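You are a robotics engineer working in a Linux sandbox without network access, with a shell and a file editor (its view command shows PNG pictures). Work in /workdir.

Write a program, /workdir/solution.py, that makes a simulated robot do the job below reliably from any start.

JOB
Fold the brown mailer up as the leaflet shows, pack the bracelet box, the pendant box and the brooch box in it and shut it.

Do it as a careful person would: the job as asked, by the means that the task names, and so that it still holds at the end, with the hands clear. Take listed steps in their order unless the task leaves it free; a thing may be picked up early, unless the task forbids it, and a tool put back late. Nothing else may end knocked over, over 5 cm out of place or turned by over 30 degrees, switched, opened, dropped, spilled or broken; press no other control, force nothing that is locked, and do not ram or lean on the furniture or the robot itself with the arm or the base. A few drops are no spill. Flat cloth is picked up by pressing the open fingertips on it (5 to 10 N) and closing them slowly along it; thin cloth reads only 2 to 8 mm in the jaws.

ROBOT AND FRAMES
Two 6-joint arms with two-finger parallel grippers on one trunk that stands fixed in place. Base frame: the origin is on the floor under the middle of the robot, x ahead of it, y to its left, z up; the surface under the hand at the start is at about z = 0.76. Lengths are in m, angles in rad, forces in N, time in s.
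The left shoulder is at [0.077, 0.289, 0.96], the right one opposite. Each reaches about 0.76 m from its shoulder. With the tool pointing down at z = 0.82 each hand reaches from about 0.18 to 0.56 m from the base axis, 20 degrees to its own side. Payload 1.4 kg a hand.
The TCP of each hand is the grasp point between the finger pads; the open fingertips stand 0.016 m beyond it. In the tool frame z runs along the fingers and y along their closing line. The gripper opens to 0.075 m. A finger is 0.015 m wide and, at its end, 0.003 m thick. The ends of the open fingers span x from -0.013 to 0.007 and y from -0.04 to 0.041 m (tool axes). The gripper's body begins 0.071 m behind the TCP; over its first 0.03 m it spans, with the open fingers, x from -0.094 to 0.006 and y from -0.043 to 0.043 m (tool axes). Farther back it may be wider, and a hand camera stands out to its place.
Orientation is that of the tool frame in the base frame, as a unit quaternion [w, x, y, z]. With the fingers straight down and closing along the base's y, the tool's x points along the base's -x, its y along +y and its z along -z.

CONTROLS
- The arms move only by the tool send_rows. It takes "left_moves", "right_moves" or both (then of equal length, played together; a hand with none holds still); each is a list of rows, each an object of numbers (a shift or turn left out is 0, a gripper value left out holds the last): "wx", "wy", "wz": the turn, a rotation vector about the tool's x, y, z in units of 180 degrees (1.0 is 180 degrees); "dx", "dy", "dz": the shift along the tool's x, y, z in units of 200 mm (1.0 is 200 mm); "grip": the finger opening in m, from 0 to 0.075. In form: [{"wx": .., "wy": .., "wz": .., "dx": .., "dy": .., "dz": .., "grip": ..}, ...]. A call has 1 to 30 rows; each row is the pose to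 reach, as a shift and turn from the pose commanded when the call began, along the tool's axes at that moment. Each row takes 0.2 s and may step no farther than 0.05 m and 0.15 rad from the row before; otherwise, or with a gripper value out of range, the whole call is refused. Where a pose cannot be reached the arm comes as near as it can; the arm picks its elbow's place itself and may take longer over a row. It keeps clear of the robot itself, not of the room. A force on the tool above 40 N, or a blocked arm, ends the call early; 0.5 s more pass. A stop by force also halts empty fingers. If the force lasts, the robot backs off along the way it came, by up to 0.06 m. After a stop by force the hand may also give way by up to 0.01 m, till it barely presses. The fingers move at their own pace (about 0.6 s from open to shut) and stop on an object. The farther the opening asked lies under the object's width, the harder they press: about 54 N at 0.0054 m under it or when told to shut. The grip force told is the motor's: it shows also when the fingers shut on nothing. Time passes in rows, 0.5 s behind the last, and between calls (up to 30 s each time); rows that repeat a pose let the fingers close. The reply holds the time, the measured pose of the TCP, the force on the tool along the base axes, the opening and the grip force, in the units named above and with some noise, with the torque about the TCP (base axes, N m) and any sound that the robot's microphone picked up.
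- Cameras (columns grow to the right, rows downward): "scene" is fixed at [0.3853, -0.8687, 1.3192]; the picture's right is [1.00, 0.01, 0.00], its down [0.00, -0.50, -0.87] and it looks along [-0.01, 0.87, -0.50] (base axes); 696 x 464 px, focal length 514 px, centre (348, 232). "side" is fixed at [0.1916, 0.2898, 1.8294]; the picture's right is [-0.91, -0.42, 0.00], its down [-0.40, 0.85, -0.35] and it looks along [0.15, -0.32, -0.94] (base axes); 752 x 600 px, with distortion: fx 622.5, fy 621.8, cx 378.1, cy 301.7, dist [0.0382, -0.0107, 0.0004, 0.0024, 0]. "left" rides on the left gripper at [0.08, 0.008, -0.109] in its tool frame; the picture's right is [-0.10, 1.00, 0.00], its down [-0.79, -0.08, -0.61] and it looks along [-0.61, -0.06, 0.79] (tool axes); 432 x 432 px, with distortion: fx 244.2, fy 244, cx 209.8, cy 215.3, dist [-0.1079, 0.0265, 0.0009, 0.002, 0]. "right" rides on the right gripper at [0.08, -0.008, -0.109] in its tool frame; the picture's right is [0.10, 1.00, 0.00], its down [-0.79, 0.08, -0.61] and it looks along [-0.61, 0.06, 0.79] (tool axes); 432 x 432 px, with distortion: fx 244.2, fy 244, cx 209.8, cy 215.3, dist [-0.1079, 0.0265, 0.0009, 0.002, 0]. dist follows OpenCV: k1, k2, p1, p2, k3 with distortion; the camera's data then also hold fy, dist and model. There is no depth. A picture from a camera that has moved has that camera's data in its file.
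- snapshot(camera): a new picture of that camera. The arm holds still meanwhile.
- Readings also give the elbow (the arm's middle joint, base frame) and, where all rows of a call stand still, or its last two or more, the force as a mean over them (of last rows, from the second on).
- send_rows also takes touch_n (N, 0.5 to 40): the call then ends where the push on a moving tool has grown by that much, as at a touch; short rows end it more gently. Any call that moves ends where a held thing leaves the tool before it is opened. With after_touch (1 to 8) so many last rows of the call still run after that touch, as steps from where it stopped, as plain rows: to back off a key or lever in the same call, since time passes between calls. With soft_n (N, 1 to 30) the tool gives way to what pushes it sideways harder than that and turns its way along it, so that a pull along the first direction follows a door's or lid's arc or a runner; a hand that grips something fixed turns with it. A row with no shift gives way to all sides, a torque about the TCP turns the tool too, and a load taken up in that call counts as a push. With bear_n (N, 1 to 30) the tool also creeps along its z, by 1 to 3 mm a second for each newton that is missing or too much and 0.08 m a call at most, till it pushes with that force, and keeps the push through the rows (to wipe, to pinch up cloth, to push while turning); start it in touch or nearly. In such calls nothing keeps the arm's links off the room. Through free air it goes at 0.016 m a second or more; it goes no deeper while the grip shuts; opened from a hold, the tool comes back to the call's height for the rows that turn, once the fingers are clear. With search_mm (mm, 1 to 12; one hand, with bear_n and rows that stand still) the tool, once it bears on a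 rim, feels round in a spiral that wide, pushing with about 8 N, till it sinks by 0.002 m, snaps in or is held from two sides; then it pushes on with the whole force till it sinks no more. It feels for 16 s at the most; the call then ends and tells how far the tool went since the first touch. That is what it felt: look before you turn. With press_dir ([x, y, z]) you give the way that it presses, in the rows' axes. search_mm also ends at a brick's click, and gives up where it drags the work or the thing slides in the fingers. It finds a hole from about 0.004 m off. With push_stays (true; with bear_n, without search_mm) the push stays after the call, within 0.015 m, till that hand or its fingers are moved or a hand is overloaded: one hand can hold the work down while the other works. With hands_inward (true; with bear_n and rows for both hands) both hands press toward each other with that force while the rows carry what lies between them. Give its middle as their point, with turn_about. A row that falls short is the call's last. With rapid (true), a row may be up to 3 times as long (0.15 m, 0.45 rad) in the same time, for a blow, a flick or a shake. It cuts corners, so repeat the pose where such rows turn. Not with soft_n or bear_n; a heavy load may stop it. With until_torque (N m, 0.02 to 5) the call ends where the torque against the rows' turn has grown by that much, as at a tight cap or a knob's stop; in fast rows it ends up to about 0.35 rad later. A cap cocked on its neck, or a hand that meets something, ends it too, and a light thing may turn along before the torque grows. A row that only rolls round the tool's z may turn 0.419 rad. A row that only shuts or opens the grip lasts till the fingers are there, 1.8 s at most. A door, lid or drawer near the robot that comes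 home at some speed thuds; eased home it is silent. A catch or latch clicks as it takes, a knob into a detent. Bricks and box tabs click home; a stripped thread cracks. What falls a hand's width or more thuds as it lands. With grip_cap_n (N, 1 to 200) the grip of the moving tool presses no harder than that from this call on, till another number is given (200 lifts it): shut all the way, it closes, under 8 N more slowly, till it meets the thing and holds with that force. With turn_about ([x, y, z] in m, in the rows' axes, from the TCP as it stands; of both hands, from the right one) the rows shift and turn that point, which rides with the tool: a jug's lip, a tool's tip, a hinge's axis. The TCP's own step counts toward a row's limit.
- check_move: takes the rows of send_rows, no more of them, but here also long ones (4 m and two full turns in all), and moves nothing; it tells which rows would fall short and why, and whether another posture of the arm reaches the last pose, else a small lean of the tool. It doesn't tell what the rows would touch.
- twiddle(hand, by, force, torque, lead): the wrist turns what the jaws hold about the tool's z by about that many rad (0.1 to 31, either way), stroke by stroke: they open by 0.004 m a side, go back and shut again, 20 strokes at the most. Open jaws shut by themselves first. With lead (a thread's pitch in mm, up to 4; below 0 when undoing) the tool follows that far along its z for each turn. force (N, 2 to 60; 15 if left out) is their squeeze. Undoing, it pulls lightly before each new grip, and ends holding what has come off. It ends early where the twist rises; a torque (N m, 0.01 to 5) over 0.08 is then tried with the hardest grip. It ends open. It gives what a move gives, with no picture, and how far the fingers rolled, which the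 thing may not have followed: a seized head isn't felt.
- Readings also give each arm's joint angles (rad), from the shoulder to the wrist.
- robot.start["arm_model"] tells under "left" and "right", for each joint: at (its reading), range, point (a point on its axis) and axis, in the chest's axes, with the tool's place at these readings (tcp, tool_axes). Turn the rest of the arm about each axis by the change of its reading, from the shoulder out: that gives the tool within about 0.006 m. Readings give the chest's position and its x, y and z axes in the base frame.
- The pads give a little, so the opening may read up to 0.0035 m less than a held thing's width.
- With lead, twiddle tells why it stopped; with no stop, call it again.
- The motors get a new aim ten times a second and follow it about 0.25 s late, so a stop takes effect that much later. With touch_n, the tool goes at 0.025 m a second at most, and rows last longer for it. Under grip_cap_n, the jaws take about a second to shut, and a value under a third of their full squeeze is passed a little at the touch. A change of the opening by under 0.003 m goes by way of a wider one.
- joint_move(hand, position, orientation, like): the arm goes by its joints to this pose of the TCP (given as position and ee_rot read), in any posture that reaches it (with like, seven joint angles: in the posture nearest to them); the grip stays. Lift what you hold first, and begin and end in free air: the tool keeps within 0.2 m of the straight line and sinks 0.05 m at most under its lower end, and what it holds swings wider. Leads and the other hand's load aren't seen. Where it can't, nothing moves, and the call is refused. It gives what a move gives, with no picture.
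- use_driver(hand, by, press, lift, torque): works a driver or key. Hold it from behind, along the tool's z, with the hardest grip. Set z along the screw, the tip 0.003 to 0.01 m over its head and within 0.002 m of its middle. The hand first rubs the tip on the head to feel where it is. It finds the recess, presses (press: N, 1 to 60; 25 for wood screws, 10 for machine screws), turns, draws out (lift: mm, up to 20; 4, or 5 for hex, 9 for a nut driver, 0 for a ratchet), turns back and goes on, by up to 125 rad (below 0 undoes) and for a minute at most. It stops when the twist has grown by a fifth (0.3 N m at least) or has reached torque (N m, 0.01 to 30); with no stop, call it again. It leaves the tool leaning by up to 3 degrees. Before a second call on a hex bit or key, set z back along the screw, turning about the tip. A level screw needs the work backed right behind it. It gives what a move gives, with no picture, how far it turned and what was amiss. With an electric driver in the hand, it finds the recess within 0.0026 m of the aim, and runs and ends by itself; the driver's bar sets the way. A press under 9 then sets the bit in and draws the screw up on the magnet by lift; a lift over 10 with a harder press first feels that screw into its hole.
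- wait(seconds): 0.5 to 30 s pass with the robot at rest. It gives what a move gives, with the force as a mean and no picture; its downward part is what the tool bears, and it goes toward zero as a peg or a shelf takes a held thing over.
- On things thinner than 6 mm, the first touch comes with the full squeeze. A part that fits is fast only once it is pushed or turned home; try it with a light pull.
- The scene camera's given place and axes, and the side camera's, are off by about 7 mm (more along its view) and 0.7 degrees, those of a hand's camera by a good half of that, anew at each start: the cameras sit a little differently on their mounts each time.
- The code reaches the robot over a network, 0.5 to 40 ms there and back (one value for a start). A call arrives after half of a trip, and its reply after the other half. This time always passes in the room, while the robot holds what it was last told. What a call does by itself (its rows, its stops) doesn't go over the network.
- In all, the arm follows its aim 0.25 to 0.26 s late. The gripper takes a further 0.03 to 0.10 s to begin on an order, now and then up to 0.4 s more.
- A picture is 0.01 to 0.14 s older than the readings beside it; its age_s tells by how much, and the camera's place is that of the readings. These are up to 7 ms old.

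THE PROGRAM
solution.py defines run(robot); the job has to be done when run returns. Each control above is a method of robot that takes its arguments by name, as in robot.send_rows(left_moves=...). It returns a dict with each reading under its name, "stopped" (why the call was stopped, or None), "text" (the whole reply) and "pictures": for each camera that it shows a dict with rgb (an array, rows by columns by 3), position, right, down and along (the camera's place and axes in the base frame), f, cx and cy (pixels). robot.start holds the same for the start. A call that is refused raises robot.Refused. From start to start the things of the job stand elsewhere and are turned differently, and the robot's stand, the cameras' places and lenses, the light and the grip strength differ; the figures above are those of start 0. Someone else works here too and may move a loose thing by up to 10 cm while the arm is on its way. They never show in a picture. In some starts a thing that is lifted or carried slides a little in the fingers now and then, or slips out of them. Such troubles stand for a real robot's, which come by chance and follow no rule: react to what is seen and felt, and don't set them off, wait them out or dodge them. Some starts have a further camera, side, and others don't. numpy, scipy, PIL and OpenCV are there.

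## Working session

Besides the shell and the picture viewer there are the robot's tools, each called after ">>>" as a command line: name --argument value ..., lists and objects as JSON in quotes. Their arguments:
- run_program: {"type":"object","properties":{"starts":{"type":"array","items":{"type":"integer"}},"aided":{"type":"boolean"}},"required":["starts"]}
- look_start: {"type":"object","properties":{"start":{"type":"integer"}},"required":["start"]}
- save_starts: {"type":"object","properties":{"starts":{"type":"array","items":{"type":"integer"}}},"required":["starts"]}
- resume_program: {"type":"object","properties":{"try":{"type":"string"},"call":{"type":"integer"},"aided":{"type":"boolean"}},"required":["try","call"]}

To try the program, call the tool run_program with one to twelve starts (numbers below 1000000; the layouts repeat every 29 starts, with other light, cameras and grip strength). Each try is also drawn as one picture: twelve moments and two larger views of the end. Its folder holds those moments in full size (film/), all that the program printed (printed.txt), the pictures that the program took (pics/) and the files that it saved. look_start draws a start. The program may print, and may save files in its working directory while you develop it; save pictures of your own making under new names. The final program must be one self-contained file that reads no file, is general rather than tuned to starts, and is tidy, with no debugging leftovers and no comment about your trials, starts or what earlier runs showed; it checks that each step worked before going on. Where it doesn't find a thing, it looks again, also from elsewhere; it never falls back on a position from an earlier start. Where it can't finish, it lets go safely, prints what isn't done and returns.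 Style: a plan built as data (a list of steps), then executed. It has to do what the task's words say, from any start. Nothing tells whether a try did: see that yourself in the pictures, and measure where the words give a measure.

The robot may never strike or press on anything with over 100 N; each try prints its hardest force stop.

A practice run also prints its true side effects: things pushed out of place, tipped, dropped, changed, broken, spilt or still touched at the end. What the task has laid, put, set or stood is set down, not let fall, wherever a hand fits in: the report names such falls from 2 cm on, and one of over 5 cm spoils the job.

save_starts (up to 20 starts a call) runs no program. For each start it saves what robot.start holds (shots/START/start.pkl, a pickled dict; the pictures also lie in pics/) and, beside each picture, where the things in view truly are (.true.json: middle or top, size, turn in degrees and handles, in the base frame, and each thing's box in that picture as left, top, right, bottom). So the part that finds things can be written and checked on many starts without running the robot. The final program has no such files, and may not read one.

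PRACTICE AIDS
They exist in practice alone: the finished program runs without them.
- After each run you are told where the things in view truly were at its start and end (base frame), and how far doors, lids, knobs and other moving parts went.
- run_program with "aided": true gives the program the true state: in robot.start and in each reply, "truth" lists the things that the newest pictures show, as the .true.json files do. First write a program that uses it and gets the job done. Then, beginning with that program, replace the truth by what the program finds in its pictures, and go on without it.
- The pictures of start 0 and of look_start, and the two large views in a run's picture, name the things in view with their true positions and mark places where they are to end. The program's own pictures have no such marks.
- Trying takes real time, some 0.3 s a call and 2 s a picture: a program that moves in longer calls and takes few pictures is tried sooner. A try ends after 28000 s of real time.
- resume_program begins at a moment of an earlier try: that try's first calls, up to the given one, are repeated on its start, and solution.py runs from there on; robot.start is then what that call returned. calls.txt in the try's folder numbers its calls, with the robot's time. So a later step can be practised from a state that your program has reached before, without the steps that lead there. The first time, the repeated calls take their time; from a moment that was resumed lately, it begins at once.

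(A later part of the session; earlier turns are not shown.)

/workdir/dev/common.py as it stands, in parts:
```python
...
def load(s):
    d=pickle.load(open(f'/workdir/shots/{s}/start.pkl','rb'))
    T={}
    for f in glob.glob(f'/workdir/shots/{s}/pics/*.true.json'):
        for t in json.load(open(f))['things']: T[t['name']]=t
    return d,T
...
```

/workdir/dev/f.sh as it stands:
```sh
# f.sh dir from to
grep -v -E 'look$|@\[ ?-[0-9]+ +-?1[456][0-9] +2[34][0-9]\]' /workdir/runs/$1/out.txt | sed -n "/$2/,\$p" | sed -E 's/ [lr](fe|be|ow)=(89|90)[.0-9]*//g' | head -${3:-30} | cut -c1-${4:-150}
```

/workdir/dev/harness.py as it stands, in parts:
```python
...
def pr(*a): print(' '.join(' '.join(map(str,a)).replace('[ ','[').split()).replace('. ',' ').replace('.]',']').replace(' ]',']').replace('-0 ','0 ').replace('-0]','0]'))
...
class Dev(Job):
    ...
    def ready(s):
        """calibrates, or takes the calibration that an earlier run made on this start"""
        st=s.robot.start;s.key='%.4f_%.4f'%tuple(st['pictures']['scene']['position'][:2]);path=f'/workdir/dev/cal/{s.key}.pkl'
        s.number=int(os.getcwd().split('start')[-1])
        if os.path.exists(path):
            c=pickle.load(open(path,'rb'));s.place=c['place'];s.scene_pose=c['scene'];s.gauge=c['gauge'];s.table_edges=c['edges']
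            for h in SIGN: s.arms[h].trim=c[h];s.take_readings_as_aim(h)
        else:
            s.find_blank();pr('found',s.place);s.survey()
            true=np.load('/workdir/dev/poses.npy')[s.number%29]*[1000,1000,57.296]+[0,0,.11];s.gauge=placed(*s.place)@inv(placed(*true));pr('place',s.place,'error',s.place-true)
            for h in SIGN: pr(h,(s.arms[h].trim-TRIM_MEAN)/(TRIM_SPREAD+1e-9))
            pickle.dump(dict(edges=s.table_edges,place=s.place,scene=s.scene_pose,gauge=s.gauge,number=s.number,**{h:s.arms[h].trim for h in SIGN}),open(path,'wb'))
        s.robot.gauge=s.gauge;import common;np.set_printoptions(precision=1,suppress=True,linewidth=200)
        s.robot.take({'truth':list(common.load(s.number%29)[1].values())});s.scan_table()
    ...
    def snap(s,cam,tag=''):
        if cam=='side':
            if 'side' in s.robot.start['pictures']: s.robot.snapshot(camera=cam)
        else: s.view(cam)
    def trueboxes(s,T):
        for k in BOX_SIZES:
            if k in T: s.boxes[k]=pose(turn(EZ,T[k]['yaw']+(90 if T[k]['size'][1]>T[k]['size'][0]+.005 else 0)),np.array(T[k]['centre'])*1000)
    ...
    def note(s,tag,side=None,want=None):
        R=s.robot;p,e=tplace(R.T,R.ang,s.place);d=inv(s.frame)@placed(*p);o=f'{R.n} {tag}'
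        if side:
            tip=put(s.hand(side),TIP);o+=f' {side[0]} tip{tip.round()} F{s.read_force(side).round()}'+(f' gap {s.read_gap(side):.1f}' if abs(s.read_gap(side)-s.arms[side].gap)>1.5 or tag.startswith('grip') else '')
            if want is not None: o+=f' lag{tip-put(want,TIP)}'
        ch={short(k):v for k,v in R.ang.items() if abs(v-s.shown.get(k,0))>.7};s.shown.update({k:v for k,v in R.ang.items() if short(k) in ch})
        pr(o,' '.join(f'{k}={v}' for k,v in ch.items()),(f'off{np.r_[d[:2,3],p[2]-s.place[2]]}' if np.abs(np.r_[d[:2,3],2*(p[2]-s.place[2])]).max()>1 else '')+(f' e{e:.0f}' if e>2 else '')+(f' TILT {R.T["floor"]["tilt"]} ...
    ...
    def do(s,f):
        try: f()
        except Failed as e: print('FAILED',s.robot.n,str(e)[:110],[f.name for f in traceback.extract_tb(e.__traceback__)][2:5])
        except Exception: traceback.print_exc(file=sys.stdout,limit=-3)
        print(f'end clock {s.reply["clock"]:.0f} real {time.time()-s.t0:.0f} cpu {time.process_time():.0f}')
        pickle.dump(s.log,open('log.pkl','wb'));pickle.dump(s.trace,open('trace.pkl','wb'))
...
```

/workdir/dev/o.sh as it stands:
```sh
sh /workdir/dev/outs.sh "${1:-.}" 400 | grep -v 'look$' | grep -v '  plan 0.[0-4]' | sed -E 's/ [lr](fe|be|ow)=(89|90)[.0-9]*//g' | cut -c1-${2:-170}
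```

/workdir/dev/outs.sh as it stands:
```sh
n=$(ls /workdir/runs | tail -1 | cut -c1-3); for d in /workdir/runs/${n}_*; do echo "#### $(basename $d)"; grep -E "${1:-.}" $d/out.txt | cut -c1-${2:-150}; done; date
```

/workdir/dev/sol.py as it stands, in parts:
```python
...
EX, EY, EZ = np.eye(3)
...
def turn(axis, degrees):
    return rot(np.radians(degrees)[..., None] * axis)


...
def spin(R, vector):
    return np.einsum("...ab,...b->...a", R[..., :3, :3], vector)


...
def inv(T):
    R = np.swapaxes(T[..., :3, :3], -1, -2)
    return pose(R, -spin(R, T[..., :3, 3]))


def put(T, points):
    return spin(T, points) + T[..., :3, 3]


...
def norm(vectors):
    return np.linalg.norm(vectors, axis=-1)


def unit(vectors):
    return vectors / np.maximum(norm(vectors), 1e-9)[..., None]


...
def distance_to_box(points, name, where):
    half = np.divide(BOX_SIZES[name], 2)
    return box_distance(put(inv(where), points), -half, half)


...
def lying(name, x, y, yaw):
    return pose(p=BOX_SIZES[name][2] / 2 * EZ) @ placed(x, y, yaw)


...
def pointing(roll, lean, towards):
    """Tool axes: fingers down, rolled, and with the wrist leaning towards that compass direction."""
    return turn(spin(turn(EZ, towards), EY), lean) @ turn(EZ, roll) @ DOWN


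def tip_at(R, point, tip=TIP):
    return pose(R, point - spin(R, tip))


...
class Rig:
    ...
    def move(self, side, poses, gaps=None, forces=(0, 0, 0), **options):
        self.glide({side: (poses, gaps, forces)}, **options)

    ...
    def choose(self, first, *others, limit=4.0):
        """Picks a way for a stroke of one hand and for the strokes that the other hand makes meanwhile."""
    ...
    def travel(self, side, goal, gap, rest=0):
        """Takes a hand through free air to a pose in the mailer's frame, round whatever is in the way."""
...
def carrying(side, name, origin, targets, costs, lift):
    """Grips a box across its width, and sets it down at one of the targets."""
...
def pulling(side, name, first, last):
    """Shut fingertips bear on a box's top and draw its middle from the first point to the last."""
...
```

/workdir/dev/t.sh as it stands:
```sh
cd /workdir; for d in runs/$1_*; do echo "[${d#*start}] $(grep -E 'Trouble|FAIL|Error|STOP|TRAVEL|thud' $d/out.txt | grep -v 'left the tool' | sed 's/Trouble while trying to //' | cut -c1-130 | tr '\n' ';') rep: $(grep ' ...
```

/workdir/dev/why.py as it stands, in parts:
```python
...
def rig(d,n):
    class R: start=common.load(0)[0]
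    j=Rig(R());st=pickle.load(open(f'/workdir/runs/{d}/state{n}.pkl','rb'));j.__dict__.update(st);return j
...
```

```bash
cd /workdir; sh dev/t.sh 086
```

```text
[320]  rep:  
[321] move the boxes out of the way: the brooch box is no longer where it was.; rep:  
[322]  rep:  
[323]  rep:  2 pack the pendant box; ## push the b 
[324] pack the brooch box: the fingers have missed the brooch box.;pack the brooch box: the brooch box is no longer where it was.;   TEXT 487 heard: thud; rep:  
[325] pack the brooch box: the fingers have missed the brooch box.;pack the brooch box: the brooch box is no longer where it was.;521 STOP stopped in row 16 (right hand): the force on the tool passed its limit [-1.0, 0.1, -0.5] [-0.2, 0.5, 1.0] off[-1 -0.8 -0.;pack the brooch box: an arm was stopped: stopped in row 16 (right hand): the force on the tool passed its limit at 40 N (the readi;FAILED 549 could not pack the brooch box ['execute']; rep:  4 pack the brooch box; 
[327]  rep:  
[330]  rep:  
[332]  rep:  2 move the boxes out of the way; 
[333]  rep:  
[336]  rep:  
[338]  rep:  
```

```bash
cd /workdir; sh dev/f.sh 086_start325 '## pack the broo' 70 170 | grep -v tray; echo; sh dev/f.sh 086_start324 '## pack the broo' 32 170| grep -v tray; cat src/f_look.py
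```

```text
459 ## pack the brooch box off[-1.6 -0.9 -0.3]
  plan 0.00 0.77 r r46 l45 t-134 @[ 232 -267    4]
spot broo True [3 -4] -1
461 moved [1.9 1.7] 0 off[-1.8 -0.7 -0.3]
464 grip r tip[232 -265 3] F[0 0 0] gap 0.0 lag[-0.5 -0.3 -0.7] off[-1.8 -0.7 -0.3]
Trouble while trying to pack the brooch box: the fingers have missed the brooch box.
== 472 t861 [416 122 0]
472 ## pack the brooch box off[-1.1 -1.2 -0.3]
  plan 0.00 0.87 r r46 l45 t-134 @[ 230 -269    4]
spot broo True [0 -3] -1
474 moved [81.1 -36.8] -1 l=-14.7 off[-1.3 -1.1 -0.3]
Trouble while trying to pack the brooch box: the brooch box is no longer where it was.
== 479 t874 [416 122 0]
479 ## pack the brooch box
  plan 0.00 0.94 r r10 l55 t-170 @[ 316 -232   22]
481 pulled r tip[199 -274 2] F[-4 -2 -2] lag[-13.4 -4 -18.7] off[-1 -0.8 -0.3]
  plan 0.00 0.04 r r15 l25 t180 @[ 138 -271  153]
spot broo True [0 -3] 0
== 489 t896 [416 122 0]
489 ## pack the brooch box
  plan 0.00 0.84 r r10 l55 t-170 @[ 316 -232   22]
491 pulled r tip[197 -274 2] F[-3 -1 -2] lag[-15.5 -4.7 -18.4] off[-1.1 -0.5 -0.3]
  plan 0.00 0.00 r r0 l25 t180 @[ 137 -269  153]
spot broo True [0 -3] 0
== 499 t919 [416 122 0]
499 ## pack the brooch box
  plan 0.00 0.84 r r10 l55 t-170 @[ 316 -233   22]
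501 pulled r tip[197 -274 1] F[-1 -1 -3] lag[-14.8 -4.4 -19] off[-1 -0.7 -0.3]
  plan 0.00 0.00 r r-0 l25 t180 @[ 137 -269  153]
spot broo True [0 -3] -1
== 509 t941 [416 122 0]
509 ## pack the brooch box off[-1.1 -0.6 -0.3]
  plan 0.00 0.84 r r10 l55 t-170 @[ 316 -232   22]
511 pulled r tip[199 -273 2] F[-4 -1 -3] lag[-13.5 -4 -18.6] off[-1.1 -0.4 -0.3]
  plan 0.00 0.00 r r0 l25 t180 @[ 137 -269  153]
spot broo True [1 -3] 0
== 519 t963 [416 122 0]
519 ## pack the brooch box
  plan 0.00 0.84 r r10 l55 t-170 @[ 316 -232   22]
521 STOP stopped in row 16 (right hand): the force on the tool passed its limit [-1.0, 0.1, -0.5] [-0.2, 0.5, 1.0] off[-1 -0.8 -0.3]
Trouble while trying to pack the brooch box: an arm was stopped: stopped in row 16 (right hand): the force on the tool passed its limit at 40 N (the readings are from aft
== 529 t984 [417 121 0]
529 ## pack the brooch box off[-1.6 0 -0.2]
  plan 0.00 0.87 r r10 l55 t-170 @[ 315 -231   22]
531 pulled r tip[197 -272 2] F[-3 -2 -2] lag[-14.3 -4.1 -18.8] off[-1.6 0.1 -0.2]
  plan 0.00 0.11 r r0 l25 t180 @[ 137 -268  153]
spot broo True [1 -3] 0
== 539 t1007 [416 122 0]
539 ## pack the brooch box off[-1.2 -1 -0.3]
  plan 0.00 0.84 r r10 l55 t-170 @[ 316 -232   22]
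541 pulled r tip[197 -272 2] F[-2 -1 -2] lag[-14.7 -2.8 -18.7] off[-1.3 -0.9 -0.3]
  plan 0.00 0.00 r r0 l25 t180 @[ 137 -269  153]
spot broo True [0 -2] -1

444 ## pack the brooch box off[-2.1 0.6 -0.2]
  plan 0.00 0.77 r r-15 l45 t165 @[ 229 -234    4]
spot broo True [1 2] 0
446 moved [-1 -0.8] -1 off[-2.1 0.6 -0.2]
449 grip r tip[228 -235 4] F[0 0 0] gap 52.1 lag[-1.5 0.3 0.1] off[-2 0.5 -0.2]
453 grip down r tip[ 18 -339 5] F[0 0 -1] gap 52.1 lag[-1 -1.7 1.1] off[-2.1 0.5 -0.2]
== 460 t838 [416 118 1]
460 ## pack the brooch box off[-1.5 0.3 -0.2]
  plan 0.06 0.57 r r-41 l32 t139 @[  19 -338    4]
spot broo True [0 -1] 0
462 moved [-1.1 1] 0 off[-1.5 0.3 -0.2]
465 grip r tip[ 19 -339 3] F[0 0 0] gap 0.0 lag[0 0.6 -0.8] off[-1.5 0.3 -0.3]
Trouble while trying to pack the brooch box: the fingers have missed the brooch box.
  plan 0.00 0.19 r r-15 l38 t-90 @[  -6 -162  251]
SEEN [2 0 0] 0.89 ?riw
== 473 t860 [417 118 1]
473 ## pack the brooch box off[-2 0.4 -0.2]
  plan 0.09 0.60 r r49 l32 t-131 @[  19 -339    4]
spot broo True [2 0] 0
475 moved [-46.8 -26.4] -1 off[-2 0.4 -0.2]
Trouble while trying to pack the brooch box: the brooch box is no longer where it was.
== 480 t872 [417 117 1]
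480 ## pack the brooch box off[-2.1 0.5 -0.2]
  plan 0.06 0.69 r r48 l32 t-132 @[  68 -354    4]
spot broo True [2 2] 0
482 moved [1.3 -0.2] 0 off[-1.8 0.4 -0.1]


# ---------------------------------------------------------------- looking at the work

TABLE_GRID = choices(range(180, 760, 5), range(-440, 100, 5), [TABLE]).T
OVERVIEWS = [("right", 300, -230), ("right", 440, -220), ("right", 580, -170),
             ("right", 450, 20), ("left", 340, 350), ("left", 560, 350)]


class Watcher(Rig):
    """Keeps track of the mailer and the boxes with the scene camera and the two hand cameras."""

    def __init__(self, robot):
        super().__init__(robot)
        pictures = robot.start["pictures"]
        self.scene_pose = stated_pose(pictures["scene"])
        for side, arm in self.arms.items():
            arm.camera = inv(self.read_pose(side)) @ stated_pose(pictures[side])
        self.seen_angles = dict(self.angles)
        self.packed = {}
        self.bare = np.zeros(len(TABLE_GRID), bool)
        self.casts = dict.fromkeys(("scene", *SIGN), np.ones(3))
        self.casts = {camera: self.view_of(camera, pictures[camera]).table_cast() for camera in self.casts}

    def view_of(self, camera, picture):
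        balls = []
        for side, arm in self.arms.items():
            q = self.read_joints(side)
            upper_arm = put(arm.links(q)[1], choices((20,), (0,), range(-80, 250, 40)).T)
            balls += [np.c_[arm.balls(arm.true(q), self.read_gap(side)), BALL_RADII * 1.1 + 4],
                      np.c_[upper_arm, np.full(len(upper_arm), 45)]]
        if camera == "scene":
            return View(camera, picture, self.scene_pose, np.concatenate(balls), self.casts[camera])
        arm = self.arms[camera]
        joints = arm.ik(stated_pose(picture) @ inv(arm.camera))
        view = View(camera, picture, arm.eye(joints), np.concatenate(balls), self.casts[camera])
        view.joints = joints
        return view

    def view(self, camera):
        return self.view_of(camera, self.robot.snapshot(camera=camera)["pictures"][camera])

    def park(self, side):
        s = SIGN[side]
        self.travel(side, inv(self.frame) @ pose(turn(EZ, 45 * s) @ DOWN, (235, 480 * s, 1010)), WIDE)

    def aim_camera(self, side, target, bearing, lean, distance):
        stroke, = self.choose(viewing(side, self.arms[side].camera, target, bearing, lean, distance))
        self.travel(side, stroke.poses[0], WIDE, rest=2)

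    def stand_by(self, side, aside=0):
        """Takes a hand to where it is out of the way and its camera sees the mailer."""
        self.aim_camera(side, (25, 20 * SIGN[side], 60), (105 + aside) * SIGN[side], 38, 380)

    def survey_poses(self, side, count):
        """Widely differing poses, in a short order, from which that hand's camera sees much of the flat blank."""
        arm, other = self.arms[side], self.arms[OTHER[side]]
        roll, lean, towards, x, y, distance = self.random.uniform((-180, 0, -180, -30, -90, 210), (180, 65, 180, 150, 90, 330), (1500, 6)).T
        R = pointing(roll, lean, towards)
        poses = self.frame @ tip_at(R, np.c_[x, y, 0 * x], put(arm.camera, np.outer(distance, (0, -.3, .95))))
        q = arm.motor(poses)
        cramp, balls = self.crowding(side, poses[:, None], WIDE)
        good = ((joint_room(q) > .12) & (cramp[:, 0] == 0) & ((balls[:, 0, :, 2] - BALL_RADII).min(-1) > TABLE + 80)
                & (self.elbowing(balls[:, 0], other.balls(other.pose, other.gap)) == 0))
        poses, q = poses[good], q[good]
        if len(q) < count:
            raise Failed(f"the {side} camera cannot be brought over the blank")
        picked = [0]
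        while len(picked) < count:
            picked.append(norm(q[:, None] - q[picked]).min(1).argmax())
        here = arm.ik(arm.aim)
        while picked:
            nearest = picked.pop(np.abs(q[picked] - here).max(1).argmin())
            here = q[nearest]
            yield inv(self.frame) @ poses[nearest]

    def find_blank(self):
        for side in SIGN:
            self.park(side)
        scene = self.view("scene")
        rough = search_place([scene], np.array([400, 100, 0.0]), self.angles, 360, 180)
        self.place = fit_card([scene], rough, self.angles, {}, (20, 20, 5), (.005, 4), (12, 9, 5, 3)).place

    def survey(self):
        """Calibrates both arms and all three cameras on the flat blank."""
        views = []
        for side in SIGN:
            for goal in self.survey_poses(side, 15):
                self.travel(side, goal, WIDE, rest=2)
                views.append(self.view(side))
            self.park(side)
        for reaches in ((30, 24, 18, 12, 9, 5, 3), (9, 5, 3)):
            self.place, misses = calibrate(self.arms.values(), views, self.place, reaches)
        scene = self.view("scene")
        fit = fit_card([scene], self.place, self.angles, {}, [1e-3] * 3, (.02, 15), (14, 9, 5, 3, 3))
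        self.note(f"misses {np.sort(misses).round(1)} scene {fit.agreement:.2f}")
        if np.percentile(misses, 80) > 2.5 or fit.agreement < .5:
            raise Failed("the pictures of the blank disagree")
        self.scene_pose = scene.pose
        self.table_edges = find_table_edges([scene, *views], self.place)

    def look(self, creases=()):
        """Measures the mailer and what lies in it; the creases named are searched over their whole range."""
        for aside in (0, 35, -25):
            for side in SIGN:
                with suppress(Failed):
                    self.stand_by(side, aside)
            views = [self.view(camera) for camera in (*SIGN, "scene")]
            fit = read_mailer(views, self.place, (self.angles, self.seen_angles), creases, self.settled())
            if fit.agreement > .72 and fit.support > 150:
                break
        else:
            raise Failed("the mailer cannot be made out in the pictures")
        self.fit = fit
        self.place, self.angles = fit.place, fit.angles
        for side in self.standing_sides():
            self.angles.update({**side_swings(side, 90, 180), f"{side} front ear": 90, f"{side} back ear": 90})
        if self.angles["back wall"] + self.angles["lid"] > 160:
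            self.angles.update({"left lid wing": 96, "right lid wing": 96})
        self.seen_angles = dict(self.angles)
        self.boxes.update({name: self.frame @ where for name, where in self.packed.items()})
        if self.erected() and self.angles["tuck flap"] < 30:
            self.look_into_tray(views[:2])

    def look_into_tray(self, views):
        for name in BOX_SIZES:
            if name not in self.boxes or self.at_tray(name):
                where, score = find_box_at_tray(views, name, self.place, self.angles, self.random)
                self.note(f"tray {name} {score:.2f}")
                if score > .4:
                    self.boxes[name] = where
        inside = {name: inv(self.frame) @ where for name, where in self.boxes.items()}
        self.packed = {name: where for name, where in inside.items() if (np.abs(box_corners(name, where)) < (76, 108, 67)).all()}

    def lid_is_down(self):
        return self.angles["back wall"] + self.angles["lid"] > 125

    def settled(self):
        """The creases of the tray, once work on the lid has begun and may hide them."""
        return set(self.angles) - family("lid") - {"back wall", "front wall"} if self.seen_angles["tuck flap"] > 30 else set()

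    def at_tray(self, name):
        """Whether a box is in the tray or leans on it."""
        x, y, z = (inv(self.frame) @ self.boxes[name])[:3, 3]
        return abs(x) < 70 and abs(y) < 110 or z > 18

    def standing_sides(self):
        """Only a side that is rolled in stays upright."""
        return [side for side in SIGN if self.angles[f"{side} outer wall"] > 82]

    def erected(self):
        return len(self.standing_sides()) == 2

    def overviews(self):
        """Pictures of the table from above, one part after another, as long as more are asked for."""
        for side, x, y in OVERVIEWS:
            try:
                self.aim_camera(side, put(inv(self.frame), (x, y, TABLE)), 180 - self.place[2], 10, 360)
            except Failed:
                continue
            yield self.view(side)

    def spot(self, name, views, reach=None):
        """Updates a box's pose from the picture that shows it best; tells whether one does."""
        spots = choices(range(170, 820, 8), range(-480, 620, 8)).T
        if reach and name in self.boxes:
            spots = spots[norm(spots - self.boxes[name][:2, 3]) < reach]
        found = [(*find_box(view, name, spots), view.camera) for view in views]
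        where, score, _ = max(found, key=lambda each: each[1] - .25 * (each[2] == "scene"))
        if score > .45:
            alike = where @ symmetries(name)
            self.boxes[name] = alike[(alike[:, :3, 0] @ self.boxes.get(name, where)[:3, 0]).argmax()]
        return score > .45

    def scan_table(self):
        """Finds the three boxes, and the parts of the table on which a box could be put aside."""
        views = [self.view("scene"), *islice(self.overviews(), 3)]
        for name in BOX_SIZES:
            self.spot(name, views)
        seen, cluttered = False, False
        for view in views[1:] or views:
            pixels, inside = view.project(TABLE_GRID)
            inside &= sample(view.open, pixels) > 0
            red, yellow, light = sample(np.dstack(view.hues(1.5)), pixels).T
            grey = inside & (np.hypot(red, yellow) < .12)
            grey &= light > np.median(np.r_[light[grey], 0]) - .6
            seen, cluttered = seen | inside, cluttered | inside & ~grey
        covered = card_distance(put(inv(self.frame), TABLE_GRID), self.angles) < 12
        for name, where in self.boxes.items():
            covered |= distance_to_box(TABLE_GRID, name, where) < 25
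        self.bare = (seen & ~cluttered | covered) & (self.table_room(TABLE_GRID) > 5)

    def search_box(self, name):
        """Looks for a box all over the table."""
        if not any(self.spot(name, [view]) for view in chain([self.view("scene")], self.overviews())):
            self.boxes.pop(name, None)
            raise Failed(f"the {name} is nowhere to be seen")
```

```bash
cd /workdir; grep -A2 -B1 pulled runs/08[06]_start*/out.txt runs/07*/out.txt | grep -v start325 | cut -c1-150 | head -30; ls runs/086_start325/pics | tail -12; python3 - <<'E'
import cv2,glob,numpy as np
fs=sorted(glob.glob('/workdir/runs/086_start325/pics/*right.png'))[-2]
a=cv2.imread(fs);b=cv2.imread(sorted(glob.glob('/workdir/runs/086_start325/pics/*scene.png'))[-1])
cv2.imwrite('/workdir/tmp/a.png',np.hstack([cv2.resize(a,(600,600)),cv2.resize(b,(900,600))]))
E
cd dev; python3 - <<'E'
import pickle,numpy as np
np.set_printoptions(precision=3,suppress=True,linewidth=200)
t=pickle.load(open('/workdir/runs/086_start325/trace.pkl','rb'))
c=[float(l.split()[1]) for l in open('/workdir/runs/086_start325/calls.txt') if l.split()[0] in('479','484')]
for a,r in t:
    if c[0]<=r['clock']<=c[1]: print(r['clock'],a['right'][:3,3].round(),r['right_position'],r['right_force'],r['right_opening'],r['stopped'],r.get('heard'))
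E
```

```text
runs/086_start321/out.txt-  plan 0.00 0.38 r r-10 l37 t170 @[ 234 -318   23]
runs/086_start321/out.txt:432 pulled r tip[124 -318 18] F[-3 0 -6] lag[0.1 -0.5 -2.7] off[-1.5 0.9 0.1]
runs/086_start321/out.txt-  plan 0.00 0.00 r r-0 l25 t-180 @[  50 -318  153]
runs/086_start321/out.txt-spot pend True [-2 0] 1
--
--
--
--
--
--
--
runs/086_start333/out.txt-  plan 0.00 0.22 r r-20 l28 t160 @[ 194 -316   22]
runs/086_start333/out.txt:451 pulled r tip[ 87 -352 18] F[0 -2 -8] lag[-3.8 1.5 -2.3] bw=86.2 l=-14.2 off[-2.1 1.6 -0.1]
runs/086_start333/out.txt-  plan 0.00 0.00 r r-0 l25 t-180 @[  16 -354  152]
runs/086_start333/out.txt-spot pend True [-1 1] 1
--
runs/073_start14/out.txt-  plan 0.00 0.22 r r-20 l28 t160 @[ 190 -313   22]
runs/073_start14/out.txt:426 pulled r tip[ 66 -353 10] F[-1 -1 1] lag[-19.9 -3.5 -10.5] bw=84.9 l=-18.4 off[-1.4 -0.2 -0.3]
runs/073_start14/out.txt-  plan 0.00 0.00 r r0 l25 t180 @[  10 -350  152]
runs/073_start14/out.txt-spot pend True [-1 -1] 1
--
runs/073_start2/out.txt-  plan 0.00 0.43 r r20 l37 t-160 @[ 238 -320   22]
runs/073_start2/out.txt:400 pulled r tip[126 -321 19] F[-2 0 -6] lag[-1.9 -0.5 -1.5] off[-2.3 0.6 0.3]
runs/073_start2/out.txt-  plan 0.00 0.06 r r15 l25 t180 @[  53 -322  153]
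runs/073_start2/out.txt-spot pend True [-2 1] 0
584_right.json
584_right.png
585_scene.json
585_scene.png
590_right.json
590_right.png
593_left.json
593_left.png
594_right.json
594_right.png
595_scene.json
595_scene.png
882.3 [ 727. -109.  832.] [0.7264, -0.1108, 0.8342] [1.9, 0.3, -0.9] 0.0 None None
887.7 [ 597. -156.  766.] [0.6114, -0.1513, 0.7782] [3.8, 1.9, 2.4] 0.0 None None
889.6 [ 624. -147.  831.] [0.6224, -0.1488, 0.8295] [0.3, 0.5, -0.1] 0.0 None None
892.3 [ 557. -147.  932.] [0.5587, -0.1485, 0.9316] [-0.8, -0.7, 1.1] 0.075 None None
```

View /workdir/tmp/a.png

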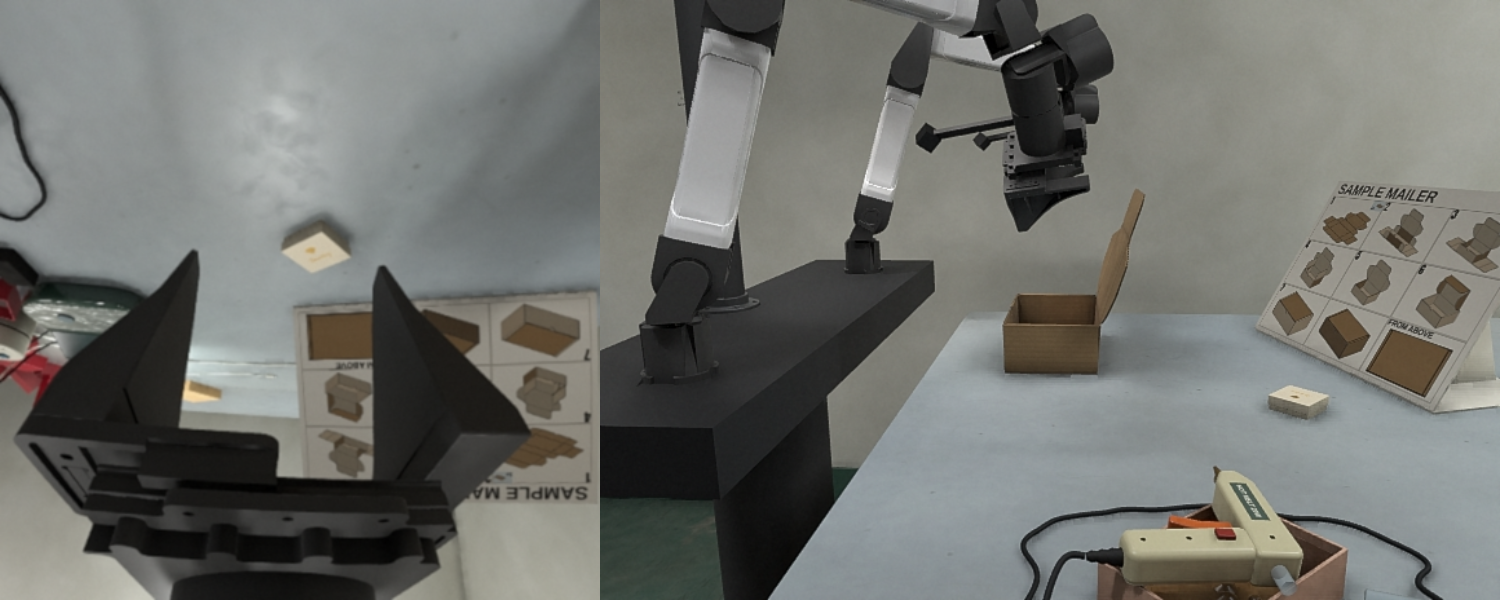

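```bash
cd /workdir; cat dev/why.py; cat dev/feas.py | head -30; cat > solution.py <<'E'
import sys; sys.path.insert(0,'/workdir/dev')
from harness import *
def run(robot):
    j=Dev(robot)
    def f():
        j.ready();name='pendant box'
        def where():
            j.snap('scene');j.snap('right');j.trueboxes(j.robot.T);return put(inv(j.frame),j.boxes[name][:3,3])
        tw=190-j.place[2];d=spin(turn(EZ,tw),EX)
        for name,lean,roll,gap,F in [('pendant box',55,0,0,6),('pendant box',55,0,0,12),('pendant box',55,90,0,6),('pendant box',55,45,0,6),('pendant box',55,0,20,6),('pendant box',55,20,14,6),('pendant box',46,0,0,6),('pendant box',37,0,0,6),('pendant box',28,0,0,6),('brooch box',55,0,0,6),('brooch box',55,0,0,3),('brooch box',55,0,0,10)]:
            a=where();P=np.array([a,a,a,a+15*d,a+15*d,a+15*d])+np.outer((45,13,11,11,13,45),EZ)-8*d
            T=tip_at(pointing(tw-180+roll,lean,tw),P);fo=np.outer((0,0,-F,-F,0,0),EZ)+np.outer((0,0,F/6,F*.42,0,0),d)
            try:
                j.travel('right',T[0],gap);j.move('right',T[1:3],gap,fo[1:3],speed=40,rest=2);j.note('on','right',T[2]);j.move('right',T[3],gap,fo[3],speed=20,rest=2);j.note('end','right',T[3]);j.move('right',T[4:],gap,fo[4:])
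            except Failed as e: print(e)
            pr(name,lean,roll,gap,F,'moved',where()-a)
    j.do(f)
E
```

```text
from harness import *
import common
np.set_printoptions(precision=1,suppress=True,linewidth=200)
def rig(d,n):
    class R: start=common.load(0)[0]
    j=Rig(R());st=pickle.load(open(f'/workdir/runs/{d}/state{n}.pkl','rb'));j.__dict__.update(st);return j
def why(j,st,top=1):
    ways,cr,_=j.rate(st)
    for w,c in list(zip(ways,cr))[:top]:
        s=st.way(w);arm=j.arms[s.side];P=j.frame@s.poses;q=arm.motor(P,spin(j.frame,s.forces))
        room=np.minimum(q-JOINT_LOW,JOINT_HIGH-q);m,k=np.unravel_index(room.argmin(),room.shape)
        o=f'cramp {c:.2f} cost {s.cost:.2f} {describe(s.poses[min(1,len(P)-1)])} -> {describe(s.poses[-1])} joint{k} m{m} {room.min():.2f}'
        B=arm.balls(P,s.gaps);L=put(inv(j.frame),B);A={**j.angles,**s.angles}
        for name in PANELS:
            d=card_distance(L,A,[p for p in PANELS if p!=name])-BALL_RADII
            if name in s.touches: d[...,:FINGERS]=99
            m,k=np.unravel_index(d.argmin(),d.shape)
            if d.min()<6: o+=f' | {short(name)} m{m} b{k} {d.min():.0f}'
        pr(o,'body %.1f'%j.near_body(B).max())
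def tr(d,n,dt,sides='left right',t1=0):
    j=rig(d,n);t0=j.reply['clock']
    for a,r in pickle.load(open(f'/workdir/runs/{d}/trace.pkl','rb')):
        if t0+t1<r['clock']<t0+dt:
            j.reply=r
            pr(round(r['clock']-t0,1),*[f"{h[0]} {describe(j.hand(h))} F{j.read_force(h).round()} g{j.read_gap(h):.0f}" for h in sides.split()],r.get('heard') or '',(r['stopped'] or '')[:60],*[f'{k}:{v}' for k,v in r.items() if 'reach' in k])
from harness import *
from multiprocessing import Pool
class Got(Exception): pass
class Fake: start={'left_position':[.3,.3,.98],'right_position':[.3,-.3,.98],'left_ee_rot':[0,0,1,0],'right_ee_rot':[0,0,1,0]}
class D(Job):
    def __init__(s): Rig.__init__(s,Fake());s.n=0
    def choose(s,*a,**k):
        o=Job.choose(s,*a,limit=1e9);s.n+=1
        if s.n>=s.want: raise Got
        return o
A={};S={}
def add(k,fn,side,after): S[k]=(fn,side,dict(A));A.update(after)
add('wing','crease_wing','left',{'left lid wing':29})
add('back','back_wall','left',{'left lid wing':0,'back wall':83,'left back ear':-22,'right back ear':-22})
add('front','front_wall','left',{'front wall':93,'left front ear':-32,'right front ear':-32})
add('lears','ears','left',{'front wall':90,'left front ear':90,'left back ear':90})
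add('rears','ears','right',{'right front ear':90,'right back ear':90})
for s in SIGN: add(s[0]+'raise','raise_side',s,side_swings(s,30,48));add(s[0]+'roll','roll_side',s,side_swings(s,90,180))
add('flap','tuck_flap','right',{'back wall':86,'lid':4,'tuck flap':69})
add('rwing','lid_wing','right',{'right lid wing':96});add('lwing','lid_wing','left',{'left lid wing':96});add('shut','shut','right',{})
def one(a):
    k,p=a;fn,side,an=S[k];j=D();j.want=1+(k=='shut');j.place=np.array(p,float);j.angles.update(an)
    try: getattr(j,fn)(side)
    except Got: return j.cramp[0]
def table(keys,xs,ys,hs):
    with Pool(2) as P:
        for k in keys:
            r=np.reshape(P.map(one,[(k,(x,y,h)) for x in xs for h in hs for y in ys]),(len(xs),len(hs),len(ys)))
            print(k.ljust(7),' | '.join(f'{x} '+' '.join(''.join('.' if v<.5 else str(int(v+.5)) if v<9 else '#' for v in row) for row in b) for x,b in zip(xs,r)))
```

>>> run_program --starts '[333]' --aided true

```text
start 333: the program ran to its end; ended at 98 s after 97 calls; force stops 2, the hardest at 48 N; side effects: none; picture: runs/087_start333/film.png
truly, at the start (base frame, m): brown mailer middle [0.409, 0.1, 0.761], turned -107.0 degrees; bracelet box middle [0.433, -0.267, 0.769], turned -108.0 degrees; brown mailer inside top [0.413, 0.098, 0.763], turned -107.0 degrees; pendant box middle [0.613, -0.197, 0.769], turned 84.0 degrees; brooch box middle [0.736, -0.108, 0.769], turned 119.0 degrees; brown mailer right front ear middle [0.273, -0.001, 0.761], turned to -0.0 degrees (shut 90.0, open 0.0); brown mailer front wall middle [0.311, 0.129, 0.761], turned to 0.0 degrees (shut 90.0, open 0.0); brown mailer right outer wall middle [0.367, -0.038, 0.761], turned to 0.0 degrees (shut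 90.0, open 0.0); brown mailer right wall top middle [0.356, -0.075, 0.761], turned to 0.0 degrees (shut 90.0, open 0.0); brown mailer right inner wall middle [0.345, -0.112, 0.761], turned to 0.0 degrees (shut 90.0, open 0.0); brown mailer left front ear middle [0.351, 0.258, 0.761], turned to -0.0 degrees (shut 90.0, open 0.0); brown mailer right back ear middle [0.466, -0.059, 0.761], turned to 0.0 degrees (shut 90.0, open 0.0); brown mailer back wall middle [0.507, 0.07, 0.761], turned to -0.0 degrees (shut 90.0, open 0.0); brown mailer left outer wall middle [0.45, 0.237, 0.761], turned to 0.0 degrees (shut 90.0, open 0.0); brown mailer left wall top middle [0.462, 0.275, 0.761], turned to 0.0 degrees (shut 90.0, open 0.0); phone middle [0.468, -0.673, 0.765], turned -144.0 degrees
truly, at the end (base frame, m): brown mailer middle [0.409, 0.1, 0.761], turned -107.0 degrees; bracelet box middle [0.415, -0.271, 0.769], turned -108.0 degrees; brown mailer inside top [0.413, 0.098, 0.763], turned -107.0 degrees; pendant box middle [0.594, -0.201, 0.769], turned 84.0 degrees; brooch box middle [0.764, -0.093, 0.769], turned 120.0 degrees; brown mailer tuck flap middle [0.695, 0.013, 0.761], turned to -0.0 degrees (shut 90.0, open 0.0); brown mailer right lid wing middle [0.568, -0.078, 0.761], turned to 0.0 degrees (shut 90.0, open 0.0); brown mailer lid middle [0.603, 0.041, 0.761], turned to -0.0 degrees (shut 90.0, open 0.0); brown mailer right front ear middle [0.273, -0.001, 0.761], turned to -0.0 degrees (shut 90.0, open 0.0); brown mailer front wall middle [0.311, 0.129, 0.761], turned to 0.0 degrees (shut 90.0, open 0.0); brown mailer right back ear middle [0.466, -0.059, 0.761], turned to 0.0 degrees (shut 90.0, open 0.0); brown mailer right outer wall middle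 [0.367, -0.038, 0.761], turned to 0.0 degrees (shut 90.0, open 0.0); brown mailer back wall middle [0.507, 0.07, 0.761], turned to -0.0 degrees (shut 90.0, open 0.0); brown mailer right wall top middle [0.356, -0.075, 0.761], turned to 0.0 degrees (shut 90.0, open 0.0); brown mailer left lid wing middle [0.639, 0.159, 0.761], turned to 0.0 degrees (shut 90.0, open 0.0); brown mailer right inner wall middle [0.345, -0.112, 0.761], turned to 0.0 degrees (shut 90.0, open 0.0)
truly, parts that move: brown mailer right front ear turns from 90 (shut) to 0 (open) degrees: -0 at the start, -0 to -0 on the way, -0 at the end; brown mailer front wall turns from 90 (shut) to 0 (open) degrees: 0 at the start, 0 to 0 on the way, 0 at the end; brown mailer right outer wall turns from 90 (shut) to 0 (open) degrees: 0 at the start, 0 to 0 on the way, 0 at the end; brown mailer right wall top turns from 90 (shut) to 0 (open) degrees: 0 at the start, 0 to 0 on the way, 0 at the end; brown mailer right inner wall turns from 90 (shut) to 0 (open) degrees: 0 at the start, 0 to 0 on the way, 0 at the end; brown mailer left front ear turns from 90 (shut) to 0 (open) degrees: -0 at the start, -0 to -0 on the way, -0 at the end; brown mailer right back ear turns from 90 (shut) to 0 (open) degrees: 0 at the start, 0 to 0 on the way, 0 at the end; brown mailer back wall turns from 90 (shut) to 0 (open) degrees: -0 at the start, -0 to -0 on the way, -0 at the end
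```

```bash
cd /workdir; sh dev/o.sh
```

```text
#### 087_start333
spot brac True [0 2] -1
spot pend True [-1 2] 1
spot broo True [-3 -1] -3
11 on r tip[286 -222 17] F[0 0 -7] lag[-2.2 -1 -3.1]
12 end r tip[273 -228 16] F[-1 0 -8] lag[-2.4 -0.5 -3.6]
pendant box 55 0 0 6 moved [0 0 0]
19 on r tip[285 -224 13] F[ 1 0 -15] lag[-4 -2.5 -7.5]
20 end r tip[268 -230 10] F[0 0 -16] lag[-7.3 -2.4 -9.9]
pendant box 55 0 0 12 moved [0 0 0]
27 on r tip[285 -223 15] F[0 0 -8] lag[-3.3 -1.8 -5.3]
28 end r tip[272 -230 15] F[-2 -1 -6] lag[-3.3 -2.3 -5.2]
pendant box 55 90 0 6 moved [0 0 0]
35 on r tip[286 -222 17] F[1 0 -8] lag[-2.8 -1 -3.5]
36 end r tip[272 -229 16] F[-1 -1 -7] lag[-2.7 -1.1 -3.6]
pendant box 55 45 0 6 moved [0 0 0]
43 on r tip[286 -222 17] F[0 0 -7] lag[-2.7 -0.9 -3.1]
44 end r tip[273 -229 17] F[0 -1 -8] lag[-2.4 -1.3 -3.5]
pendant box 55 0 20 6 moved [0 0 0]
51 on r tip[287 -221 19] F[0 1 -8] lag[-2 -0.2 -1.4]
52 end r tip[274 -227 18] F[-1 -1 -9] lag[-1 0.7 -1.7]
pendant box 55 20 14 6 moved [0 0 0]
59 on r tip[286 -222 17] F[0 0 -8] lag[-2.9 -1.1 -3.4]
60 end r tip[273 -229 17] F[-1 0 -8] lag[-2.5 -0.8 -3.3]
pendant box 46 0 0 6 moved [0 0 0]
67 on r tip[283 -223 17] F[0 0 -9] lag[-5.5 -2.2 -2.9]
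68 end r tip[275 -228 17] F[-2 -1 -7] lag[0.2 -0.3 -3.3]
pendant box 37 0 0 6 moved [-7.1 -4.2 0]
75 on r tip[276 -228 17] F[0 0 -9] lag[-5.9 -2.3 -3.2]
76 end r tip[267 -232 17] F[-3 -2 -7] lag[-0.7 0.3 -3.2]
pendant box 28 0 0 6 moved [-8.3 -3.6 0]
83 on r tip[369 -109 1] F[-4 -3 -17] lag[-11.2 -8.8 -19.4]
84 end r tip[355 -113 0] F[-3 -2 -3] lag[-12.3 -6.3 -20.2]
brooch box 55 0 0 6 moved [22.5 22.5 0]
90 STOP stopped in row 8 (right hand): the force on the tool passed its limit [-0.6, 0.5, -0.9] [-3.3, -1.5, 10.4]
an arm was stopped: stopped in row 8 (right hand): the force on the tool passed its limit at 47 N (the readings are from after the stop); the commanded pose is now the me
brooch box 55 0 0 3 moved [0 0 0]
95 STOP stopped in row 6 (right hand): the force on the tool passed its limit [0.0, -0.8, -0.4] [-3.6, -1.2, 13.0]
an arm was stopped: stopped in row 6 (right hand): the force on the tool passed its limit at 48 N (the readings are from after the stop); the commanded pose is now the me
brooch box 55 0 0 10 moved [0 0 0]
end clock 98 real 153 cpu 3
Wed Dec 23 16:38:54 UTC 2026
```

```bash
cd /workdir/dev; grep -h ' moved \[' ../runs/0[6-8]*/out.txt | grep -v box | sed -E 's/.*moved \[([^]]*)\] (-?[0-9]+).*/\1 \2/' | awk '{d=sqrt($1*$1+$2*$2); if(d>15) printf "(%d %d d%d y%d) ",$1,$2,d,$3}'; echo; cat > q.py <<'E'
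from why import *
from multiprocessing import Pool
j=rig('086_start325',479);j.__class__=Job;j.whim=0
R={n:[] for n in BOX_SIZES}
for k in range(29):
    T=common.load(k)[1]
    for n in BOX_SIZES:
        t=[t for t in T.values() if t['name']==n]
        if t and k!=15: R[n].append(np.array(t[0]['centre'][:2])*1000)
rg=np.random.default_rng(0)
for n in R:
    P=np.array(R[n]);a=rg.uniform(0,6.28,(400,len(P)));d=rg.uniform(40,100,a.shape);Q=P+np.stack([d*np.cos(a),d*np.sin(a)],-1)
    r=norm(Q-(60,-300));pr(n,np.sort(norm(P-(60,-300))).round()[[0,1,2,-6,-5,-4,-3,-2,-1]],[(x,round((r>x).mean(),3)) for x in (620,660,700,740)],(r<170).mean())
def one(a):
    n,r,psi=a;j.boxes={n:lying(n,60+r*np.cos(.25),-300+r*np.sin(.25),14.3+psi)}
    try: j.choose(carrying('right',n,inv(j.frame)@j.boxes[n],inv(j.frame)@lying(n,np.array([500.,540]),-230,np.array([10.,30])),np.zeros(2),55),limit=2.5);return 'G'
    except Failed: pass
    c=j.boxes[n][:3,3]
    try: s,=j.choose(pulling('right',n,*put(inv(j.frame),c+np.outer((0,1),(-80,-20,0)))));return str(int(np.degrees(np.arccos(-s.poses[0][2,2]))/10))
    except Failed: return '.'
with Pool(2) as P:
    for n in BOX_SIZES:
        print(n,*[f'{r} '+''.join(P.map(one,[(n,r,p) for p in range(0,91,10)])) for r in range(600,800,20)])
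E
python3 q.py
```

```text
(-59 51 d78 y10) (-12 -67 d68 y3) (61 -60 d85 y-1) (58 0 d58 y1) (-70 -18 d72 y1) (40 40 d57 y0) (-20 4 d21 y1) (89 -45 d100 y2) (-57 -20 d61 y5) (70 -23 d74 y0) (-77 15 d79 y0) (35 -62 d71 y2) (-46 -26 d53 y-1) (81 -36 d89 y-1) 
bracelet box [193 195 196 338 340 374 380 384 411] [(620, np.float64(0.0)), (660, np.float64(0.0)), (700, np.float64(0.0)), (740, np.float64(0.0))] 0.061785714285714284
pendant box [285 299 335 542 550 561 563 569 612] [(620, np.float64(0.045)), (660, np.float64(0.009)), (700, np.float64(0.001)), (740, np.float64(0.0))] 0.0
brooch box [267 291 371 626 629 637 651 692 703] [(620, np.float64(0.27)), (660, np.float64(0.143)), (700, np.float64(0.055)), (740, np.float64(0.019))] 8.928571428571429e-05
bracelet box 600 GGGGGGG333 620 GGGGGG3333 640 GGGGGG4444 660 GGGGG44444 680 GGGGG55555 700 GGGG555555 720 GGGG555555 740 GGG....... 760 G......... 780 ..........
pendant box 600 GGGGGGG333 620 GGGGGG3333 640 GGGGGG4444 660 GGGGG44444 680 GGGG555555 700 GGG5555555 720 GG55555555 740 .......... 760 .......... 780 ..........
brooch box 600 GGGGGGGGGG 620 GGGGGGGGGG 640 GGGGGGGGGG 660 GGGGGGGGGG 680 GGGG55GGGG 700 GGG5555GGG 720 5555555555 740 .......... 760 .......... 780 ..........
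```

```bash
cd /workdir; cat > solution.py <<'E'
import sys; sys.path.insert(0,'/workdir/dev')
from harness import *
def run(robot):
    j=Dev(robot)
    def f():
        j.ready();name='brooch box'
        def where():
            j.snap('scene');j.snap('right');j.trueboxes(j.robot.T);return inv(j.frame)@j.boxes[name]
        for name,lean,tilt,gap,F in [('pendant box',55,22,32,5),('pendant box',55,28,28,5),('pendant box',55,35,22,5),('pendant box',55,45,17,5),('pendant box',62,35,22,5),('pendant box',46,28,28,5),('brooch box',55,35,22,4),('brooch box',55,-35,22,4)]:
            W=where();a=W[:3,3];tw=190-j.place[2];d=spin(turn(EZ,tw),EX)
            R=turn(d,tilt)@pointing(tw-180,lean,tw);up=np.sign(R[2,1]);low=unit(-up*R[:,1]*(1,1,0))
            s=np.arange(0,70.);e=s[distance_to_box(a+np.outer(s,low),name,W)<0].max();b=a+(e-gap*np.cos(np.radians(tilt))/2)*low
            P=np.array([b,b,b,b+20*d,b+20*d,b+20*d])+np.outer((45,13,10,10,13,45),EZ)
            T=tip_at(R,P,np.array([7,up*gap/2,16]));fo=np.outer((0,0,-F,-F,0,0),EZ)+np.outer((0,0,F/6,F*.42,0,0),d)
            try:
                j.travel('right',T[0],gap);j.move('right',T[1:3],gap,fo[1:3],speed=40,rest=2);j.note('on','right',T[2]);j.move('right',T[3],gap,fo[3],speed=20,rest=2);j.note('end','right',T[3]);j.move('right',T[4:],gap,fo[4:])
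            except Failed as e: print(e)
            pr(name,lean,tilt,gap,F,'moved',where()[:3,3]-a)
    j.do(f)
E
```

```text
(no output)
```

>>> run_program --starts '[333]' --aided true

```text
start 333: the program ran to its end; ended at 68 s after 68 calls; force stops 1, the hardest at 40 N; side effects: none; picture: runs/088_start333/film.png
truly, at the start (base frame, m): brown mailer middle [0.409, 0.1, 0.761], turned -107.0 degrees; bracelet box middle [0.433, -0.267, 0.769], turned -108.0 degrees; brown mailer inside top [0.413, 0.098, 0.763], turned -107.0 degrees; pendant box middle [0.613, -0.197, 0.769], turned 84.0 degrees; brooch box middle [0.736, -0.108, 0.769], turned 119.0 degrees; brown mailer right front ear middle [0.273, -0.001, 0.761], turned to -0.0 degrees (shut 90.0, open 0.0); brown mailer front wall middle [0.311, 0.129, 0.761], turned to 0.0 degrees (shut 90.0, open 0.0); brown mailer right outer wall middle [0.367, -0.038, 0.761], turned to 0.0 degrees (shut 90.0, open 0.0); brown mailer right wall top middle [0.356, -0.075, 0.761], turned to 0.0 degrees (shut 90.0, open 0.0); brown mailer right inner wall middle [0.345, -0.112, 0.761], turned to 0.0 degrees (shut 90.0, open 0.0); brown mailer left front ear middle [0.351, 0.258, 0.761], turned to -0.0 degrees (shut 90.0, open 0.0); brown mailer right back ear middle [0.466, -0.059, 0.761], turned to 0.0 degrees (shut 90.0, open 0.0); brown mailer back wall middle [0.507, 0.07, 0.761], turned to -0.0 degrees (shut 90.0, open 0.0); brown mailer left outer wall middle [0.45, 0.237, 0.761], turned to 0.0 degrees (shut 90.0, open 0.0); brown mailer left wall top middle [0.462, 0.275, 0.761], turned to 0.0 degrees (shut 90.0, open 0.0); phone middle [0.468, -0.673, 0.765], turned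 -144.0 degrees
truly, at the end (base frame, m): brown mailer middle [0.409, 0.1, 0.761], turned -107.0 degrees; bracelet box middle [0.445, -0.289, 0.769], turned -98.0 degrees; brown mailer inside top [0.413, 0.098, 0.763], turned -107.0 degrees; pendant box middle [0.572, -0.198, 0.769], turned 86.0 degrees; brooch box middle [0.736, -0.108, 0.769], turned 119.0 degrees; brown mailer right lid wing middle [0.568, -0.078, 0.761], turned to 0.0 degrees (shut 90.0, open 0.0); brown mailer tuck flap middle [0.695, 0.013, 0.761], turned to -0.0 degrees (shut 90.0, open 0.0); brown mailer lid middle [0.603, 0.041, 0.761], turned to -0.0 degrees (shut 90.0, open 0.0); brown mailer right front ear middle [0.273, -0.001, 0.761], turned to -0.0 degrees (shut 90.0, open 0.0); brown mailer front wall middle [0.311, 0.129, 0.761], turned to 0.0 degrees (shut 90.0, open 0.0); brown mailer right outer wall middle [0.367, -0.038, 0.761], turned to 0.0 degrees (shut 90.0, open 0.0); brown mailer right back ear middle [0.466, -0.059, 0.761], turned to 0.0 degrees (shut 90.0, open 0.0); brown mailer right wall top middle [0.356, -0.075, 0.761], turned to 0.0 degrees (shut 90.0, open 0.0); brown mailer right inner wall middle [0.345, -0.112, 0.761], turned to 0.0 degrees (shut 90.0, open 0.0); brown mailer left front ear middle [0.351, 0.258, 0.761], turned to -0.0 degrees (shut 90.0, open 0.0); leaflet middle [0.954, 0.032, 0.893], turned -78.0 degrees
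truly, parts that move: brown mailer right front ear turns from 90 (shut) to 0 (open) degrees: -0 at the start, -0 to -0 on the way, -0 at the end; brown mailer front wall turns from 90 (shut) to 0 (open) degrees: 0 at the start, 0 to 0 on the way, 0 at the end; brown mailer right outer wall turns from 90 (shut) to 0 (open) degrees: 0 at the start, 0 to 0 on the way, 0 at the end; brown mailer right wall top turns from 90 (shut) to 0 (open) degrees: 0 at the start, 0 to 0 on the way, 0 at the end; brown mailer right inner wall turns from 90 (shut) to 0 (open) degrees: 0 at the start, 0 to 0 on the way, 0 at the end; brown mailer left front ear turns from 90 (shut) to 0 (open) degrees: -0 at the start, -0 to -0 on the way, -0 at the end; brown mailer right back ear turns from 90 (shut) to 0 (open) degrees: 0 at the start, 0 to 0 on the way, 0 at the end; brown mailer back wall turns from 90 (shut) to 0 (open) degrees: -0 at the start, -0 to -0 on the way, -0 at the end
```

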